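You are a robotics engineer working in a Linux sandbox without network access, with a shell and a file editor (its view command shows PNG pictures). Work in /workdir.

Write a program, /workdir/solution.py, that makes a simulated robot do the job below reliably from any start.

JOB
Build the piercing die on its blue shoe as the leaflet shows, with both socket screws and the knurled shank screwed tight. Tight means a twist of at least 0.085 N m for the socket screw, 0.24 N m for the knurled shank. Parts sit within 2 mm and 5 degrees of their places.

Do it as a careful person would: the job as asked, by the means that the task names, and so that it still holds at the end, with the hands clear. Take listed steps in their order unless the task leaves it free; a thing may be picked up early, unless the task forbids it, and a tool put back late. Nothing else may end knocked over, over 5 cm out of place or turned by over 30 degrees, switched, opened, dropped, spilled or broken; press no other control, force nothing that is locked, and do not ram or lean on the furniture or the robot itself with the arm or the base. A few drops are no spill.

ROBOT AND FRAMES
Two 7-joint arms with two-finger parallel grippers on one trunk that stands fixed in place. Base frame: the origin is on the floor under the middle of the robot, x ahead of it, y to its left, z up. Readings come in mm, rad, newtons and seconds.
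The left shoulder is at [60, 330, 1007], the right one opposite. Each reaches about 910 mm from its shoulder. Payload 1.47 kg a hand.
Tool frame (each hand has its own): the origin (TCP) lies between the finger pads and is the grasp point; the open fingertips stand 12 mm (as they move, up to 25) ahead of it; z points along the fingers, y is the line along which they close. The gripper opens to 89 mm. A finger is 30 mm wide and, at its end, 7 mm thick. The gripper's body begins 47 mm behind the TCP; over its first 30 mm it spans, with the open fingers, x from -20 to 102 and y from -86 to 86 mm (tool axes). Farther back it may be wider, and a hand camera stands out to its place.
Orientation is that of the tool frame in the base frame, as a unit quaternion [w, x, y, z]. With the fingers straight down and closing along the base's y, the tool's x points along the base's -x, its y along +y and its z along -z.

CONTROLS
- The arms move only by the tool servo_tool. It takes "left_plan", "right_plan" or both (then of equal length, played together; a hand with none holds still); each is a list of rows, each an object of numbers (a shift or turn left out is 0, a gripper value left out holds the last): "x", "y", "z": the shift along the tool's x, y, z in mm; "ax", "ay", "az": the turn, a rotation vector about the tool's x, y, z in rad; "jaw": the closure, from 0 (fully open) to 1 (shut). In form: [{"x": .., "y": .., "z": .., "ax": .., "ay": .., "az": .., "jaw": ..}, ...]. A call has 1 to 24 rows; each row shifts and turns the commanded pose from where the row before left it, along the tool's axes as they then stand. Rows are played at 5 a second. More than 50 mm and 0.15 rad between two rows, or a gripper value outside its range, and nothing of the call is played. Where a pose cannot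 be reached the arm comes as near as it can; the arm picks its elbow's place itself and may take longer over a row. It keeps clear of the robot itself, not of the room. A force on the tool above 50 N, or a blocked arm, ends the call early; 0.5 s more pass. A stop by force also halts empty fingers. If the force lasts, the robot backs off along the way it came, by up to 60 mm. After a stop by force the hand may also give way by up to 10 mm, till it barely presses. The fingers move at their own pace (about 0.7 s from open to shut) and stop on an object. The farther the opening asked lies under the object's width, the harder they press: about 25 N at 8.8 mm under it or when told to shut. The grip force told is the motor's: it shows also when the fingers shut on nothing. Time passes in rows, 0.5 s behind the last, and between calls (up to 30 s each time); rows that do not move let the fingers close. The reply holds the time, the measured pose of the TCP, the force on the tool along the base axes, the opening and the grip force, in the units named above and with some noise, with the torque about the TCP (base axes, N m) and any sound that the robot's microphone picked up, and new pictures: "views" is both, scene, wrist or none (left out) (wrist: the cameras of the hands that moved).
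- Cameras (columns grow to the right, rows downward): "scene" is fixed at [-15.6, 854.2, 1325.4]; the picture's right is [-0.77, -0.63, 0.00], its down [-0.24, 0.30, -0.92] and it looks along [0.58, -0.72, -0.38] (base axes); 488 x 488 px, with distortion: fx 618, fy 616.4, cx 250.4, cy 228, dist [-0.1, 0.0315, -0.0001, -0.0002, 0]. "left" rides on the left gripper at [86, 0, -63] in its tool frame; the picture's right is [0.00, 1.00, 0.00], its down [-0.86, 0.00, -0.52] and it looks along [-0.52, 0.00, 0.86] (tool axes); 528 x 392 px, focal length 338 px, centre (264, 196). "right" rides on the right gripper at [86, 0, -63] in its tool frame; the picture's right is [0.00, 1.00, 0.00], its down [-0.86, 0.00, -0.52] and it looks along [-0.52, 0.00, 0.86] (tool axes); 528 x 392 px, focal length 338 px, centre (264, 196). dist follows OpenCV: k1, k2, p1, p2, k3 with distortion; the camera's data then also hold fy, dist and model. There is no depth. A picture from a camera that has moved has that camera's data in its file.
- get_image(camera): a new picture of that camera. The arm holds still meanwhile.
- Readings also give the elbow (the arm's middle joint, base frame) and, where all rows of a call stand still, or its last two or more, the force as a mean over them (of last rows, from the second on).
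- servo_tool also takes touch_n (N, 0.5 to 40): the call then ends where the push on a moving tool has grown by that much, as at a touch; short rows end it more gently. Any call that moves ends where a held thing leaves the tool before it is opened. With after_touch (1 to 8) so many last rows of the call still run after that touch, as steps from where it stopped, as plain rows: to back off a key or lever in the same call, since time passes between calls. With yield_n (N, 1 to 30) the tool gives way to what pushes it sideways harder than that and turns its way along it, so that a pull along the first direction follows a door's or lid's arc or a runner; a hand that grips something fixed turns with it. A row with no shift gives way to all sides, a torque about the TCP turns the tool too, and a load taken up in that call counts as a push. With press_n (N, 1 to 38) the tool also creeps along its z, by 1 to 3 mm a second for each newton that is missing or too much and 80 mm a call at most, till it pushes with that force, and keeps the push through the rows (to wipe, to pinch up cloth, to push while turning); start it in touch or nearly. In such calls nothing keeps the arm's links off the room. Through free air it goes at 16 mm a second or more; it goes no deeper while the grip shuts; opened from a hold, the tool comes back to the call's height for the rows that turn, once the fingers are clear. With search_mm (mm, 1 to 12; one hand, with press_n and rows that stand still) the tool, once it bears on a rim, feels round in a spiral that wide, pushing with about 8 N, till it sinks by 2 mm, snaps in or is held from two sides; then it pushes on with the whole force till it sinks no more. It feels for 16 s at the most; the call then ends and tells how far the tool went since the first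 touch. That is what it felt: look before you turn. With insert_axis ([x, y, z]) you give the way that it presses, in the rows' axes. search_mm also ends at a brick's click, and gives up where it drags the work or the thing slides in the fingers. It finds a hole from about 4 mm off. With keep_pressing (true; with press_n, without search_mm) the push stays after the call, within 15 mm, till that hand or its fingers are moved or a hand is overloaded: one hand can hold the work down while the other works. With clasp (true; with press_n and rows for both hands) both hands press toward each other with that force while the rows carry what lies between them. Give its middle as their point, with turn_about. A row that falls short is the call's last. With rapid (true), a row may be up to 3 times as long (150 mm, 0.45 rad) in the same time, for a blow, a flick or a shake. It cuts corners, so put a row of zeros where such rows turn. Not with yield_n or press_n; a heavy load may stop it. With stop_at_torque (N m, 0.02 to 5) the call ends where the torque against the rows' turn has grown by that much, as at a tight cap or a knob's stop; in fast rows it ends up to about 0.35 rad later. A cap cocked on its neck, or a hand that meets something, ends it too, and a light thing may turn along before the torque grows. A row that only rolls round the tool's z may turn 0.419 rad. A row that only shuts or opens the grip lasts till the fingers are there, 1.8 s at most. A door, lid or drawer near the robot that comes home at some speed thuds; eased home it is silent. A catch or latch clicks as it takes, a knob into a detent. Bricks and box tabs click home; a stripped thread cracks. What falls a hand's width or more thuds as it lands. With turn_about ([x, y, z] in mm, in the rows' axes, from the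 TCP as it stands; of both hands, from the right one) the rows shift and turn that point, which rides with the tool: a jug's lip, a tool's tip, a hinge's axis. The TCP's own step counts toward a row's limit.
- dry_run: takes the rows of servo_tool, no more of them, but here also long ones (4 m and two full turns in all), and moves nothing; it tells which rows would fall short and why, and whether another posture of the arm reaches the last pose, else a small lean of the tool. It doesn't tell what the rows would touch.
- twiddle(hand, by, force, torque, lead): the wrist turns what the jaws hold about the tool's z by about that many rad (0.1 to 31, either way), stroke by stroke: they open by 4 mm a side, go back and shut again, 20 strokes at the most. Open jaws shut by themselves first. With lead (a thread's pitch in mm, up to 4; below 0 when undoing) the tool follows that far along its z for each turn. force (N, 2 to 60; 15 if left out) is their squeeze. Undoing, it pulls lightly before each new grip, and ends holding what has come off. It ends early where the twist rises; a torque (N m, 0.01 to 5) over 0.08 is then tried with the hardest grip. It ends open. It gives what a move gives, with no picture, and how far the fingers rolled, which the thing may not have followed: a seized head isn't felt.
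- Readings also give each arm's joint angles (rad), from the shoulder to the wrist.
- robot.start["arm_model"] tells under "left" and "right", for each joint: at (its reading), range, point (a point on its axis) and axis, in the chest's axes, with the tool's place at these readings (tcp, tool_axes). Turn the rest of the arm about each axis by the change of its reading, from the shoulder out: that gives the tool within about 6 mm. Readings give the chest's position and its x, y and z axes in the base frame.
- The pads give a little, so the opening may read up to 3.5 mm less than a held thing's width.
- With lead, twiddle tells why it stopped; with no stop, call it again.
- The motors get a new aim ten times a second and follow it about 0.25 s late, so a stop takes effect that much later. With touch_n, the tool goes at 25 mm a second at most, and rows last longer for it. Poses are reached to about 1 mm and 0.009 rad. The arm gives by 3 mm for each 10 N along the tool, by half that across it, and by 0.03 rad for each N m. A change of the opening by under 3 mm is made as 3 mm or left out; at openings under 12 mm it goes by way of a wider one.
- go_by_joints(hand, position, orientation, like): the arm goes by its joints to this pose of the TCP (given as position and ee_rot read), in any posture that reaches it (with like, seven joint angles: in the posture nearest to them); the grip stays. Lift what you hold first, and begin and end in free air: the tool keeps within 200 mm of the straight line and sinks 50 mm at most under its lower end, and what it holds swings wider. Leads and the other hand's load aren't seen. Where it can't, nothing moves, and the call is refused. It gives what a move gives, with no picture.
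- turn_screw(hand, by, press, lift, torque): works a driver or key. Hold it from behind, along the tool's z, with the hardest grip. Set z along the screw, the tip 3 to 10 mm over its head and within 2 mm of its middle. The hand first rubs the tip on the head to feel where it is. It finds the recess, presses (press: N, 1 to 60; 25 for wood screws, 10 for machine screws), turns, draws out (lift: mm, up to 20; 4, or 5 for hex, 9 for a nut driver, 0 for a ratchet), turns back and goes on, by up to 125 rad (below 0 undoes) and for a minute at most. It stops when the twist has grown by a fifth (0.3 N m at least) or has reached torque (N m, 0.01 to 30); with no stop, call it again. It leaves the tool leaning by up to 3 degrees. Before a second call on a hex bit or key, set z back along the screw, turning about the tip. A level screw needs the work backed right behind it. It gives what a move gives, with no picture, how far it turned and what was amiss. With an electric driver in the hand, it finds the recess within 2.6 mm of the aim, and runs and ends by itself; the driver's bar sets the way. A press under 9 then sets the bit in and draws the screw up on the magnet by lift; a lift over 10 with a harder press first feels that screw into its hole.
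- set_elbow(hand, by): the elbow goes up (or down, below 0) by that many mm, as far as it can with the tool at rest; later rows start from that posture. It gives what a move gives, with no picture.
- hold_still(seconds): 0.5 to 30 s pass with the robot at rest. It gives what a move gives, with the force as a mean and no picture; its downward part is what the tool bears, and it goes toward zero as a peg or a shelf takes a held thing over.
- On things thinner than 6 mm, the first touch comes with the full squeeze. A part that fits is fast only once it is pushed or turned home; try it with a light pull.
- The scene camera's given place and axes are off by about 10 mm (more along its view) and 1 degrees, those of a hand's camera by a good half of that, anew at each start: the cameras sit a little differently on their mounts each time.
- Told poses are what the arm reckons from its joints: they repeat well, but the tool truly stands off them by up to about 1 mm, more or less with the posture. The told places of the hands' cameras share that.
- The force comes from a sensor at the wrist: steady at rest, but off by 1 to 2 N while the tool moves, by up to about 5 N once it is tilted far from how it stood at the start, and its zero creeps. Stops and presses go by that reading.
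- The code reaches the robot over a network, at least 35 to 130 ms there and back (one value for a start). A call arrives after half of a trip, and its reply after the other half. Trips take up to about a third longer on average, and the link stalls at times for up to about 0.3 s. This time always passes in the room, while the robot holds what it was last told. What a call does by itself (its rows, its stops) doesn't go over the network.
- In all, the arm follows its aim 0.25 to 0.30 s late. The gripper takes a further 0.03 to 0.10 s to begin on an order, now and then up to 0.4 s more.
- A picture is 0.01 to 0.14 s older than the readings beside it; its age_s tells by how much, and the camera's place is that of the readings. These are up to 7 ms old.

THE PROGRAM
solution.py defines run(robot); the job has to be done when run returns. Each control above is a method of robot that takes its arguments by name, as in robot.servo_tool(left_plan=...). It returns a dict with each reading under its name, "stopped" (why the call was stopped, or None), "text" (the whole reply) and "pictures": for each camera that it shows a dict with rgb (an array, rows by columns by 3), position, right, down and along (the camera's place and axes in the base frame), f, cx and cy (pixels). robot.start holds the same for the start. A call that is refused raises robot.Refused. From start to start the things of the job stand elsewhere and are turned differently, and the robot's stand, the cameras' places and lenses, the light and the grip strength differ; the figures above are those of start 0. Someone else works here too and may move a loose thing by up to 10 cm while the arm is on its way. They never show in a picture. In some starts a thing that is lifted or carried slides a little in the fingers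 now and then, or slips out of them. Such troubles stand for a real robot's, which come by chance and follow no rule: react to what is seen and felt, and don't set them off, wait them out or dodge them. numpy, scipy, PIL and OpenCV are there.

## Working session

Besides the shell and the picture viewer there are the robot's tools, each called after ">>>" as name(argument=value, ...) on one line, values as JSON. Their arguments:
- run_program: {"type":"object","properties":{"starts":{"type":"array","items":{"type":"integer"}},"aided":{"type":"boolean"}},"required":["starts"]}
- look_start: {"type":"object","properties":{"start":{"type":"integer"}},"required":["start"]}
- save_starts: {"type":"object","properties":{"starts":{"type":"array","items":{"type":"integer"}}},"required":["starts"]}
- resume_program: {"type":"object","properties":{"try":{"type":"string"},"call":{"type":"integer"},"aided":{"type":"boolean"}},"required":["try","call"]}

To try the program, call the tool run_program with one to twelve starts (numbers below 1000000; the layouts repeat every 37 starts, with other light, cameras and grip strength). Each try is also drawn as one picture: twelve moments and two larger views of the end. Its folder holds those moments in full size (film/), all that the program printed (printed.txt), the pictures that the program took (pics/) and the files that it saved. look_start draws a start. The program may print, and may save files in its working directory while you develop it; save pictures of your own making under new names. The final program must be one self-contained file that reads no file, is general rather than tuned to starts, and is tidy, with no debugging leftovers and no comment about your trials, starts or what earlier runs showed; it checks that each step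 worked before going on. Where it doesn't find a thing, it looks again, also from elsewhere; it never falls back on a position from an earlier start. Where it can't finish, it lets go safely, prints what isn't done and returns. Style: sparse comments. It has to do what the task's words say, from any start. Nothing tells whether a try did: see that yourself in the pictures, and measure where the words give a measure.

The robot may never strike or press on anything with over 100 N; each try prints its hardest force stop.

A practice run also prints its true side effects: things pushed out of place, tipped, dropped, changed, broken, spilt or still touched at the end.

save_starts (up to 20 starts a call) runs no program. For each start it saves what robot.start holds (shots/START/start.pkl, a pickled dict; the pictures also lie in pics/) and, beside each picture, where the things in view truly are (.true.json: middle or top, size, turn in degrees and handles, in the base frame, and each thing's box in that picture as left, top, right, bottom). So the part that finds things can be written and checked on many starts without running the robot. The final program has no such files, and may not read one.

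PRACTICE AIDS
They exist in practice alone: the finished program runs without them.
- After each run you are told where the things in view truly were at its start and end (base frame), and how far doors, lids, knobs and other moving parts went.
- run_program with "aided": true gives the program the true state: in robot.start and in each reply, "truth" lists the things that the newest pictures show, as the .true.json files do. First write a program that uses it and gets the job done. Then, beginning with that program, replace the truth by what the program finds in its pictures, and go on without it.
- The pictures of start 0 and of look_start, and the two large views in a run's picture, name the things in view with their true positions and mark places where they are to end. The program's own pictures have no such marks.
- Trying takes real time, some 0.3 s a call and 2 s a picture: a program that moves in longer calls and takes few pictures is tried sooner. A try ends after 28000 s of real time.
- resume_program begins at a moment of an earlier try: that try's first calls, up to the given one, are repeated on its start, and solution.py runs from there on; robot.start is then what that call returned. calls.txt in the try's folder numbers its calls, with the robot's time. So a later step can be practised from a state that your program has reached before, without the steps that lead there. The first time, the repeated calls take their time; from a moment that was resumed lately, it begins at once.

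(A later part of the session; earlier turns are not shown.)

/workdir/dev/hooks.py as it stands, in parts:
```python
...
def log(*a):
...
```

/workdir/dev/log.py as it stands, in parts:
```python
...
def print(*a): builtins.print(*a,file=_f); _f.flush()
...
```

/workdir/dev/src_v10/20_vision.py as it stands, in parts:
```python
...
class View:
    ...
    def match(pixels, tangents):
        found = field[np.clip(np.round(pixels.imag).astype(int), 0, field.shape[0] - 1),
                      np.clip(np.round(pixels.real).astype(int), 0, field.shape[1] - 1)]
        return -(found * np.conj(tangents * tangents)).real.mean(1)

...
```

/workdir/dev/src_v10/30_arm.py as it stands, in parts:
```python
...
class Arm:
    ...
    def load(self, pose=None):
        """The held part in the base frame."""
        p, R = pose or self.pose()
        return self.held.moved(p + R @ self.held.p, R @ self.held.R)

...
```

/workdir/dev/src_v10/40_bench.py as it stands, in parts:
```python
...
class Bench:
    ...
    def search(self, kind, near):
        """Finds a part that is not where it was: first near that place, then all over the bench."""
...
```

```bash
cd /workdir; cat dev/hooks.py dev/mock.py dev/t12.py dev/clean.py dev/plain.py; ls runs/029_start202 runs/029_start202/pics | head -30
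```

```text
# ---- development hooks
import pickle as _pickle, time as _time, traceback as _tb
np.set_printoptions(precision=2, suppress=True, linewidth=200)
_L = open("log.txt", "w")
_REC = []
_STATE = {"t": 0, "n": 0, "truth": {}}
def log(*a):
    txt = [x for x in a if not isinstance(x, (View, Part))]
    views = [x for x in a if isinstance(x, View)]
    tag = ""
    if views:
        v = views[0]
        _REC.append(dict(tag=" ".join(str(x) for x in txt[:2])[:24], rgb=v.rgb, focal=v.focal, centre=v.centre, tool_R=v.tool_R, tcp=v.tcp, width=v.width, mount=v.mount.copy(), truth=_STATE["truth"], mat=_STATE.get("mat"),
                         parts=[(x.kind, x.p.copy(), x.R.copy()) for x in a if isinstance(x, Part)]))
        tag = "#%d" % (len(_REC) - 1)
    print("%4d %5.0f" % (_STATE["n"], _STATE["t"]), *[round(float(x), 2) if isinstance(x, float) else x for x in txt], tag, file=_L, flush=True)
_TAB = np.array([[829.0, -161.0], [879.0, -156.0], [836.0, -220.0], [858.0, -197.0], [884.0, -129.0], [817.0, -126.0], [822.0, -173.0], [861.0, -209.0], [817.0, -202.0], [844.0, -174.0], [813.0, -225.0], [820.0, -224.0], [816.0, -213.0], [800.0, -166.0], [846.0, -163.0], [870.0, -193.0], [828.0, -206.0], [853.0, -161.0], [855.0, -199.0], [840.0, -170.0], [862.0, -207.0], [821.0, -174.0], [850.0, -210.0], [865.0, -179.0], [859.0, -181.0], [872.0, -133.0], [829.0, -147.0], [853.0, -169.0], [833.0, -189.0], [867.0, -183.0], [851.0, -204.0], [824.0, -220.0], [859.0, -191.0], [837.0, -154.0], [850.0, -179.0], [849.0, -211.0], [831.0, -174.0]])
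_NAMES = {"dowel": "dowel", "die block": "die block", "bush": "bush", "stripper": "stripper", "screw": "screw", "pillar": "pillar", "spring": "spring", "punch plate": "punch plate", "punch": "piercing", "backing plate": "backing", "shank": "shank", "rest": "rest"}
def truth(kind):
    t = _STATE["truth"]
    t = t.get("things", []) if isinstance(t, dict) else t
    return "T" + str([[round(c) for c in x["centre"]] + [round(x.get("yaw", 0)), round(x.get("tilt", 0))] for x in t if _NAMES[kind] in x["name"]]).replace(" ", "")
def dev_mode(name): return _STATE.get("layout") in MODES.get(name, ())
def dev(job):
    b = [p for p in job.loose if p.kind == "backing plate"]
    _STATE["layout"] = int(np.linalg.norm(_TAB - b[0].p[:2], axis=1).argmin()) if b else -1
    _STATE["mat"] = job.mat
    log("layout", _STATE["layout"], __import__("os").getcwd())
    if dev_mode("drop"):
        job.persist(job.bring_within_reach, "backing plate", attempts=2); job.tidy_rests()
        drop_test(job); return True
    if "experiment" in globals() and not dev_mode("full"):
        experiment(job); return True
    return False
def dev_torque(arm, arc, half, width, torque, kind):
    if not dev_mode("torque"): return
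    for k in (1.3, 1.7, 2.2, 3.0):
        arm.go(width + 7, {}, *arc(wrap(heading_of(arm.R) - arm.radial(arm.p)), half, 20)[1:], rapid=True)
        arm.follow(0, *arc(half, half - 60, 4)[1:], free=False, settle=0, stop_at_torque=torque * k)
        log("TORQUE", round(torque * k, 2), arm.stopped_by("torque grew"), round(half - wrap(heading_of(arm.R) - arm.radial(arm.p))), arm.read("torque"), truth(kind))
        if not arm.stopped_by("torque grew"): break
def _state(o): return {k: v for k, v in o.__dict__.items() if k not in ("robot", "arms", "left", "right", "take", "seat", "hover", "feel_in")}
def _plain(x):
    if isinstance(x, Part): return ("Part", x.kind, x.p, x.R)
    if isinstance(x, Chain): return ("Chain", x.__dict__)
    if isinstance(x, list): return [_plain(v) for v in x]
    if isinstance(x, dict): return {k: _plain(v) for k, v in x.items() if k != "pictures"}
    return x
def _rich(x):
    if isinstance(x, tuple) and x and isinstance(x[0], str) and x[0] == "Part": return Part(*x[1:])
    if isinstance(x, tuple) and x and isinstance(x[0], str) and x[0] == "Chain":
        c = Chain.__new__(Chain); c.__dict__.update(x[1]); return c
    if isinstance(x, list): return [_rich(v) for v in x]
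    if isinstance(x, dict): return {k: _rich(v) for k, v in x.items()}
    return x
_SAVES = {}
def dev_save(job):
    _SAVES[_STATE["n"]] = _pickle.dumps(_plain([_state(job), _state(job.left), _state(job.right), _STATE.get("layout")]))
    _pickle.dump(_SAVES, open("saves.pkl", "wb"))
    log("SAVE", _STATE["n"], len(job.built), truth("screw"))
def _time_of(run, call):
    import re
    for l in open("/workdir/runs/%s/calls.txt" % run):
        m = re.match(r"\s*(\d+)\D+?([\d.]+)", l)
        if m and int(m[1]) == call: return float(m[2])
def dev_load(job):
    if not RESUME: return False
    run, call, save, fn = min(RESUME, key=lambda r: abs(_time_of(r[0], r[1]) - job.robot.start["t"]))
    j, l, r, _STATE["layout"] = _rich(_pickle.loads(_pickle.load(open("/workdir/runs/%s/saves.pkl" % run, "rb"))[save]))
    job.__dict__.update(j); job.left.__dict__.update(l); job.right.__dict__.update(r); _STATE["n"] = call; _STATE["mat"] = job.mat
    log("resume", run, call, job.robot.start["t"])
    if call != save:
        for arm in job.arms:
            arm.reply = job.robot.start; arm.resync()
    if fn:
        fn(job); raise SystemExit
    return True
def drop_test(job):
    """releases parts in motion during the carry"""
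    rnd = np.random.default_rng(_STATE["layout"] + SEED)
    take, hover = job.take, job.hover
    counts = dict(DROPS)
    def hovering(arm, place, doubt):
        if counts.get(arm.held.kind, 0) > 0 and not _STATE.get("justdropped"):
            counts[arm.held.kind] -= 1; _STATE["justdropped"] = True
            _STATE["inject"] = (arm.side, int(rnd.integers(2, 9)), float(max(0, 1 - (arm.width + 5) / OPEN)))
        try: return hover(arm, place, doubt)
        finally: _STATE["inject"] = None
    job.hover = hovering
    for kind, seats in STEPS:
        if kind in SKIP: continue
        for local in seats:
            _STATE["justdropped"] = False
            dev_save(job)
            try:
                job.persist(job.install, Part(kind, job.shoe.at(*local), job.shoe.R), attempts=4)
            except Trouble as t:
                log("SKIP", kind, t)
                for arm in job.arms: arm.dropped = None
        if kind in LONG_PLATES: job.tidy_rests()
class _Spy:
    def __init__(s, r):
        s._r = r; s.start = r.start; s.Refused = r.Refused
        if RESUME: s.start = {**_pickle.load(open("/workdir/shots/0/start.pkl", "rb")), **r.start}
    def __getattr__(s, k):
        f = getattr(s._r, k)
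        def g(**kw):
            inj = _STATE.get("inject")
            if inj and k == "servo_tool" and inj[0] + "_plan" in kw:
                rows = kw[inj[0] + "_plan"]; n = min(inj[1], len(rows) - 1)
                rows = [dict(x) for x in rows[:n + 2]]; rows[n]["jaw"] = inj[2]
                r = f(**{inj[0] + "_plan": rows}); _STATE["inject"] = None
                log("DROP row", n, r[inj[0] + "_position"], r["stopped"])
                r["stopped"] = "left the tool"
            else:
                r = f(**kw)
            _STATE["n"] += 1
            if "t" in r: _STATE["t"] = r["t"]
            if r.get("truth") is not None: _STATE["truth"] = r["truth"]
            ex = [l for l in r.get("text", "").split("\n") if l and not l.startswith(("stops so far", "t:", "left_", "right_", "chest", "truth")) and "joints allow" not in l and "picture" not in l[:30]]
            if ex and k != "get_image" and "changed by as much" not in ex[0] and "torque grew" not in ex[0]: log("  *", k, " | ".join(ex)[:420])
            return r
        return g
_run = run
def run(robot):
    t0 = _time.time()
    try:
        _run(_Spy(robot))
    except SystemExit:
        pass
    except Exception:
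        log(_tb.format_exc()); print(_tb.format_exc()[-600:])
    log("end real", _time.time() - t0, "cpu", _time.process_time())
    _pickle.dump(_REC, open("rec.pkl", "wb"))
from core import *
from lay import things, racks
import pickle
NAMES={'die block':'die block','stripper bridge':'stripper','punch plate':'punch plate','backing plate':'backing plate','die spring':'spring','die bush':'bush'}
class R0:
    start=pickle.load(open('/workdir/shots/0/start.pkl','rb'))
def job(s):
    J=Job(R0); D=things(s); K=racks(D)
    J.shoe=Part('shoe',[710,-50,740],spin(-90))
    for side,k in(('left','L'),('right','R')):
        r=Part('rack',[*K[k][:2],740],spin(K[k][2])); J.racks[side]=r
        J.loose+=[Part(kind,r.at(u,v,z),r.R) for kind,u,v,z in RACKS[side]]
    for n,k in NAMES.items():
        for p in D.get(n,[]):
            z=13 if 'plate' in k else 0
            J.loose.append(Part(k,[p[0],p[1],740+z],spin(p[2])))
            if z: J.homes.append(Part('rest',[p[0],p[1],740],spin(p[2]+90))); J.loose.append(J.homes[-1].moved())
    return J
import mock, core, time
from mock import *
G=core.__dict__
MSG=[]
def _log(*a):
    if a[0] in('plan','strokes','TROUBLE','tow','untwist') and VERB: print('  ',*[x for x in a if not isinstance(x,(Part,View))])
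    if a[0]=='TROUBLE': MSG.append(str(a[1]))
    if a[0]=='plan' and len(a)>5 and min(a[-2:])<4: MSG.append(f'{a[1]} {a[-2]:.0f} {a[-1]:.0f}')
G['log']=_log
def _fit(part,*a,**k):
    r=part.moved(); r.score=0.8; return r
G['fit']=_fit; G['visible_edges']=lambda *a,**k: [0]*50
class Bot:
    def __init__(s,J):
        s.q={}; s.sw=0; s.J=J; s.t=0; s.n=0; s.pose={}; s.w={'left':88.8,'right':88.8}; s.str=0
        for a in J.arms:
            s.pose[a.side]=(np.array([540,410.*a.sign,980]),pointing(0,15)); a.robot=s; s.q[a.side]=a.natural(*s.pose[a.side])
        for a in J.arms: a.reply=s.reply(); a.resync(); a.parked=True
    def reply(s,stopped=None):
        r={'stopped':stopped,'text':'','t':s.t}
        for k,(p,R) in s.pose.items():
            x,y,z,w=Rotation.from_matrix(R).as_quat()
            r.update({k+'_joint angles':s.q[k],k+'_position':p,k+'_ee_rot':[w,x,y,z],k+'_width':s.w[k],k+'_ft_force':[0,0,0],k+'_torque':[0,0,1.0*bool(stopped)],k+'_grasp_force':0})
        return r
    def servo_tool(s,left_plan=None,right_plan=None,**o):
        side='left' if left_plan else 'right'; rows=left_plan or right_plan; assert 1<=len(rows)<=24
        arm=getattr(s.J,side); p,R=s.pose[side]; s.n+=1; s.t+=0.65; k=3 if o.get('rapid') else 1
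        fr=sys._getframe(1); names=[]
        while fr: names.append(fr.f_code.co_name); fr=fr.f_back
        if 'stop_at_torque' in o and sys._getframe(2).f_locals['part'].turns>4: s.t+=1; s.w[side]=GRIPS[s.kind].width; return s.reply('torque grew')
        pts=s.J.cloud() if 'travel' in names or 'park' in names else None
        for row in rows:
            d=np.array([row.get(c,0) for c in('x','y','z')]); t=np.array([row.get(c,0) for c in('ax','ay','az')])
            assert np.linalg.norm(d)<=50*k and np.linalg.norm(t)<=0.15*k,row
            q=arm.chain.track(s.q[side],[(p,R),(p+R@d,R@rot(t))])
            if q is None:
                MSG.append(f'SHORT {s.kind} {names[2:5]}'); s.pose[side]=(p,R); r=s.reply(); r['text']='out of reach'; return r
            s.q[side]=q
            p=p+R@d; R=R@rot(t); s.t+=max(0.2,np.linalg.norm(d)/25 if 'touch_n' in o else 0)
            if 'jaw' in row:
                s.w[side]=88.8*(1-row['jaw']); s.t+=0.3
                if row['jaw']==1 and('take' in names or 'tighten' in names): s.w[side]=GRIPS['rest' if 'put_back' in names else s.kind].width
            if arm.spare_reach(p,R)<0: MSG.append(f'reach {s.kind} {names[2:4]} {arm.spare_reach(p,R):.0f}')
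            if abs(arm.roll(p,R))>165: MSG.append(f'roll {s.kind}')
            if pts is not None and np.linalg.norm((R@d)[:2])>1:
                c=arm.clearance(p,R,s.w[side],pts)
                if c<8: MSG.append(f'clear {s.kind} {c:.0f}')
        s.pose[side]=(p,R); stop=None
        if ('tow' in names and o.get('touch_n')==4) or 'press_home' in names and 'touch_n' in o: s.pose[side]=(p+UP*5,R); stop='touch'
        return s.reply(stop)
def _gbj(s,hand,position,orientation,like):
    arm=getattr(s.J,hand); w,x,y,z=orientation; R=Rotation.from_quat([x,y,z,w]).as_matrix(); q=np.array(like); p=np.array(position)
    for _ in range(40): q,m=arm.chain.step(q,p,R)
    if m>0.005: MSG.append('swing miss')
    s.q[hand]=q; s.pose[hand]=(p,R); s.t+=3; s.n+=1; s.sw+=1; return s.reply()
Bot.go_by_joints=_gbj
Arm.view=lambda s:None
G['is_seated']=lambda *a:True
def _search(s,kind,near):
    s.look_round(near)
    if kind=='rest':
        h=min(s.homes,key=lambda h:distance(h.p,near)); first=not hasattr(h,'seen') and MOVE; h.seen=1
        s.next=h.moved(h.p+np.sign(h.p[1]+50)*abs(h.R[1,1])/h.R[1,1]*h.R[:,1]*(MOVE if first else 0))
    s.loose.insert(0,s.next); return s.next
MOVE=int(sys.argv[2]) if len(sys.argv)>2 else 0
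Bench.search=_search
_bd=Towing.best_drag
_tow=Towing.tow
def tow(s,plate):
    arm=s.nearer_arm(plate.p); outward = plate if plate.R[1, 0] * arm.sign > 0 else plate.moved(R=plate.R @ spin(180))
    m,_,last=s.best_drag(arm,outward,plate,1)
    if m<7 and s.rest_under(plate):
        push=s.best_drag(arm,outward,plate,-1)
        if push[0]>m+1: last=push[2]; MSG.append('PUSH '+plate.kind)
    s.next=last; return _tow(s,plate)
Towing.tow=tow
Job.survey=lambda s:None
_inst=Job.install
def inst(s,seat): s.robot.kind=seat.kind; _inst(s,seat)
Job.install=inst
if __name__=='__main__':
  S=eval(sys.argv[1]); VERB=len(S)==1
  for s in S:
    J=job(s); B=J.robot=Bot(J); B.kind='tow'; MSG.clear(); t=time.time()
    for k,n in(('spring',2),('bush',2)):
        while sum(p.kind==k for p in J.loose)<n: J.loose.append(Part(k,[540+30*len(J.loose)%90,-420+(k=='bush')*40,740])); MSG.append('added')
    if not any(p.kind=='shank' for p in J.loose): print('?')
    try: J.build()
    except Trouble as e: MSG.append('FAIL '+str(e))
    print(s,'t=%.0f n=%d sw=%d cpu %.0f'%(B.t,B.n,B.sw,time.time()-t),list(dict.fromkeys(MSG))[:9],flush=True)
"""Writes the final program: the sources without development lines."""
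import glob,re,sys
s=''.join(open(f).read() for f in sorted(glob.glob('/workdir/dev/src/*.py')))
def sub(a,b):
    global s
    assert s.count(a)==1,(a,s.count(a)); s=s.replace(a,b)
sub('''        if not dev_load(self):
            self.persist(self.survey, attempts=2)
            if dev(self): return
            # The backing plate's way out is barred once the die stands tall.
            self.persist(self.bring_within_reach, "backing plate", attempts=2)
            self.tidy_rests()
''','''        self.persist(self.survey, attempts=2)
        # The backing plate's way out is barred once the die stands tall.
        self.persist(self.bring_within_reach, "backing plate", attempts=2)
        self.tidy_rests()
''')
sub('''            if sum(p.kind == kind for p in self.built) == len(seats): continue
            for local in seats[sum(p.kind == kind for p in self.built):]:
                dev_save(self)
''','''            for local in seats:
''')
sub(', cost, round(take, 1), round(put, 1))',')')
sub('except self.robot.Refused as refusal:','except self.robot.Refused:')
sub('''                except Trouble as trouble:
                    log("TROUBLE", trouble)
''','''                except Trouble as trouble:
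                    print(f"Left for later: {trouble}.")
''')
s=''.join(l for l in s.splitlines(True) if not re.match(r'\s*(for .*: )?log\(',l))
assert not re.search(r'\b(log\(|truth|dev_|dev\()',s.replace('np.log(',''))
open(sys.argv[1],'w').write(s)

MODES = {}
SEED = 1
RESUME = None
runs/029_start202:
calls.txt
film
film.png
log.txt
pics
printed.txt
rec.pkl
saves.pkl
solution.py

runs/029_start202/pics:
000_left.json
000_left.png
000_right.json
000_right.png
000_scene.json
000_scene.png
004_left.json
004_left.png
005_left.json
005_left.png
006_left.json
006_left.png
009_right.json
009_right.png
010_right.json
010_right.png
012_right.json
012_right.png
```

```bash
cd /workdir; python3 - <<'E'
import cv2,glob,numpy as np,re
def pick(run,lo,hi):
    return [f for f in sorted(glob.glob(f'runs/{run}/pics/*.png')) if lo<=int(re.search(r'/(\d+)_',f.split('pics')[1])[1])<=hi and 'scene' not in f][:3]
rows=[]
for run,lo,hi in (('029_start202',429,431),('029_start208',375,377),('029_start205',154,156),('029_start206',229,233)):
    fs=pick(run,lo,hi+1); print(fs)
    ims=[cv2.imread(f) for f in fs]
    while len(ims)<3: ims.append(np.zeros((392,528,3),np.uint8))
    rows.append(np.hstack(ims))
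cv2.imwrite('pics/a.png',np.vstack(rows))
E
```

```text
[]
[]
[]
['runs/029_start206/pics/229_right.png', 'runs/029_start206/pics/232_right.png', 'runs/029_start206/pics/233_right.png']
```

View /workdir/pics/a.png

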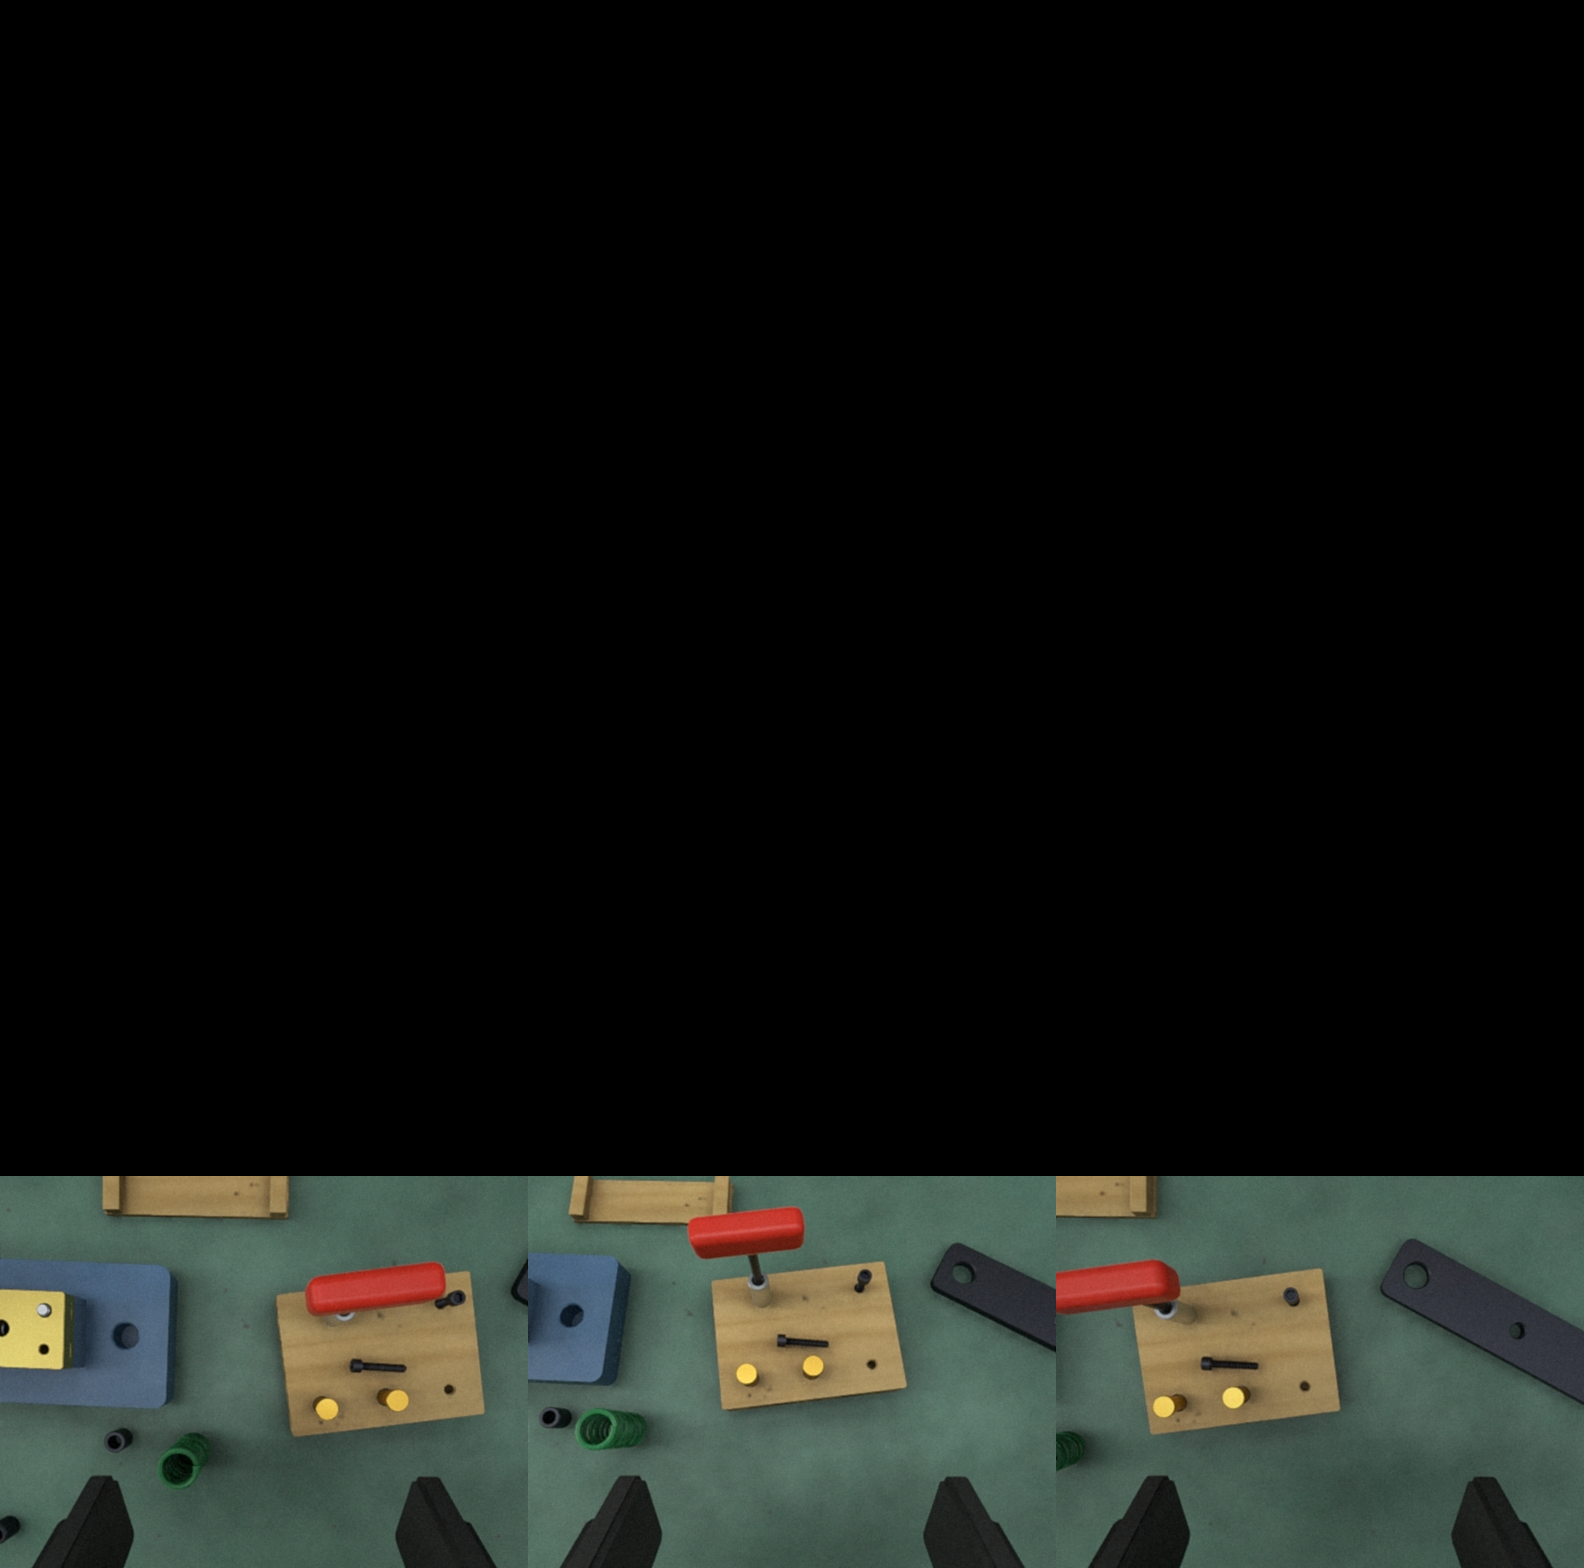

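```bash
cd /workdir; python3 - <<'E'
import cv2,glob,numpy as np,re,pickle
rows=[]
for run,call in (('029_start202',431),('029_start208',377),('029_start205',156),('029_start206',249),('029_start203',168)):
    idx=[int(l.split('#')[-1]) for l in open(f'runs/{run}/log.txt') if re.match(r'\s*%d\s+\d+ spot'%call,l)][:3]
    R=pickle.load(open(f'runs/{run}/rec.pkl','rb'))
    ims=[R[i]['rgb'][:300,:,::-1] for i in idx]
    while len(ims)<3: ims.append(np.zeros((300,528,3),np.uint8))
    rows.append(np.hstack(ims))
cv2.imwrite('pics/a.png',np.vstack(rows))
E
```

```text
(no output)
```

View /workdir/pics/a.png

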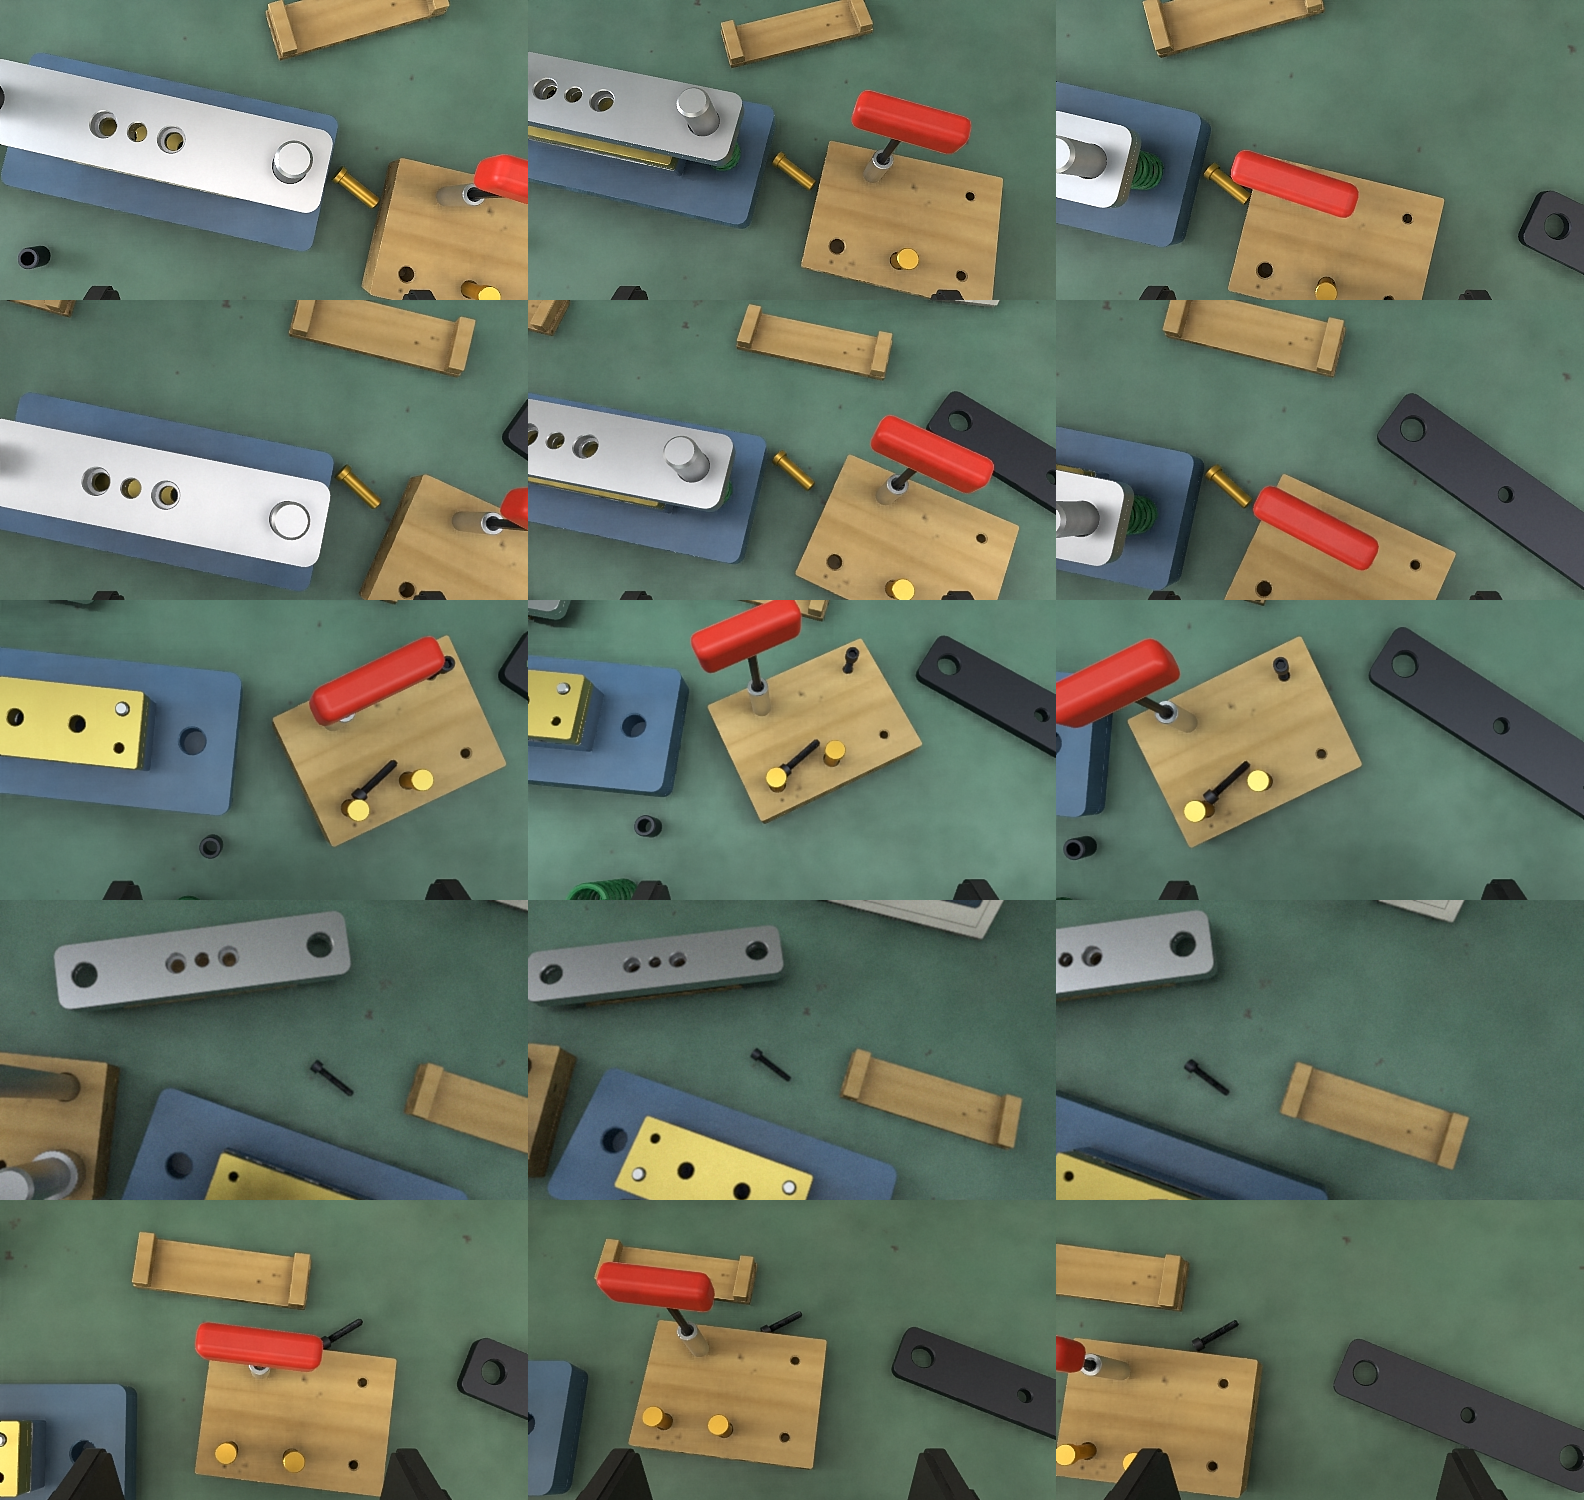

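```bash
cd /workdir/runs; awk '/DROP row screw/{n++} n>=3' 029_start204/log.txt | grep -v -E "spot|guess" | cut -c1-220 | awk '/plan pillar/{exit} 1' | tail -60; for r in 029_start2*; do echo $r $(grep SAVE $r/log.txt | tail -7 | head -1| cut -c1-120); done
```

```text
 199   497 DROP row screw [ 9.8   6.97 52.03] 
 199   497 TROUBLE the screw was dropped 
 202   503 track rack [ 0.6  -0.02  0.  ] 0.3 0.82 0.82 
 202   503   socket screw [0.18 1.2  0.06] 0.15 [0.64 0.23 0.  ] 
 202   503   socket screw [-0.27  0.33  0.1 ] 0.3 [ 0.64  0.22 -0.03] 
 202   503   socket screw [ 0.2  -0.29 -0.22] 0.21 [1.03 0.69 0.29] 
 202   503 found screw [ 718.69 -327.26  779.91] [ 0.   -0.01  1.  ] -8.7 T[[722,-4,780,171,0],[719,-327,781,-90,0]] 
 202   503 plan screw right 28 36 1.4 10.7 10.2 
 203   508 seen screw [0.05 0.23 0.  ] 0.0 score 0.73 #71
 206   513 shut 9.6 27.8 [ 0.3 -0.2 -0.1] [0.33 0.43 0.51] 
 209   518 DROP row screw [-20.48  11.31  59.37] 
 209   518 TROUBLE the screw was dropped 
 212   525 track rack [0.07 0.06 0.  ] 0.1 0.85 0.85 
 212   525   socket screw [-0.15  1.23 -0.09] 0.18 [ 0.6   0.2  -0.03] 
 212   525   socket screw [-0.02 -0.24  7.53] 0.15 [0.73 0.32 0.05] 
 212   525   socket screw [-0.22 -0.06 -0.06] 0.18 [0.98 0.64 0.23] 
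 212   525 found screw [ 689.55 -323.34  778.82] [-0.04 -0.01  1.  ] 9.1 T[[722,-4,780,171,0],[690,-323,781,-162,0]] 
 212   525 plan screw right 28 -6 1.4 10.9 10.2 
 213   530 seen screw [2.17 0.11 0.  ] 0.0 score 0.65 #75
 216   535 shut 9.6 27.8 [ 0.4  0.2 -0.4] [ 0.46  0.25 -0.02] 
 218   540 inhand [ 0.67 -0.   -1.09] -0.77 0.53 #76
 218   540 die [ 0.05 -0.29  0.41] 0.05 score 0.76 #77
 219   542 above [-0.16  0.03 35.34] entry 32.0 early 4.1 merit 11.8 
 220   544 dab 0 True [ 1.38  0.23 29.05] [ 0.8 -0.1  2.2] 
 221   546 down [ 4.58  0.51 27.6 ] [ 0.4  0.  -0.6] 
 222   563   * servo_tool the right tool went since the first touch: [2.0, -3.6, -9.4] 
 222   563 search [ 9.82 -2.29 16.78] [4.3 1.2 6.9] 
 224   566 inhand [0.76 0.   3.86] -1.16 0.44 #78
 224   566 die [ 0.29 -0.01  0.11] -0.04 score 0.68 #79
 228   571 above [ 0.86  0.55 34.92] entry 32.0 early 7.9 merit 11.3 
 229   574 dab 0 True [ 0.96  0.35 26.82] [ 0.5  0.  -0.7] 
 230   576 down [ 4.84  1.27 19.58] [ 0.4  0.  -0.6] 
 231   580   * servo_tool the right tool went since the first touch: [0.0, 0.1, -10.2] | stopped in row 2 (right hand): it sank and bears again, or is held from two sides; the commanded pose is now the measured one 
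 231   580 search [6.33 1.55 7.86] [0.3 0.3 0.4] 
 234   584 sits T[[722,-4,780,171,0],[688,-94,792,-119,81]] #80
 234   584   socket screw [ 0.3  -0.38  7.36] 0.37 [-1.   -1.18 -1.13] 
 234   584 SAVE 234 6 T[[722,-4,780,171,0],[688,-94,792,-119,81]] 
029_start200 175 398 SAVE 175 6 T[[722,-4,780,45,0],[698,-96,780,-116,0]]
029_start201 226 555 SAVE 226 6 T[[722,-4,780,122,0],[698,-96,780,-163,0]]
029_start202 267 633 SAVE 267 6 T[[722,-4,780,-101,0],[698,-96,780,-151,0]]
029_start203 347 930 SAVE 347 5 T[[722,-4,780,-90,0],[853,-344,744,-172,86]]
029_start204 234 584 SAVE 234 6 T[[722,-4,780,171,0],[688,-94,792,-119,81]]
029_start205 394 1092 SAVE 394 4 T[[696,-264,766,50,86],[773,-295,765,-59,0]]
029_start206 395 1019 SAVE 395 5 T[[698,-96,780,118,0]]
029_start207 217 527 SAVE 217 6 T[[722,-4,780,-74,0],[698,-96,780,-31,0]]
029_start208 194 448 SAVE 194 6 T[[722,-4,780,-113,0],[698,-96,780,41,0]]
029_start209 231 572 SAVE 231 6 T[[722,-4,780,-130,0],[698,-96,780,62,0]]
029_start210 255 623 SAVE 255 6 T[[722,-4,780,-45,0],[698,-96,780,88,0]]
029_start211 198 486 SAVE 198 6 T[[722,-4,780,-70,0],[698,-96,780,-162,0]]
```

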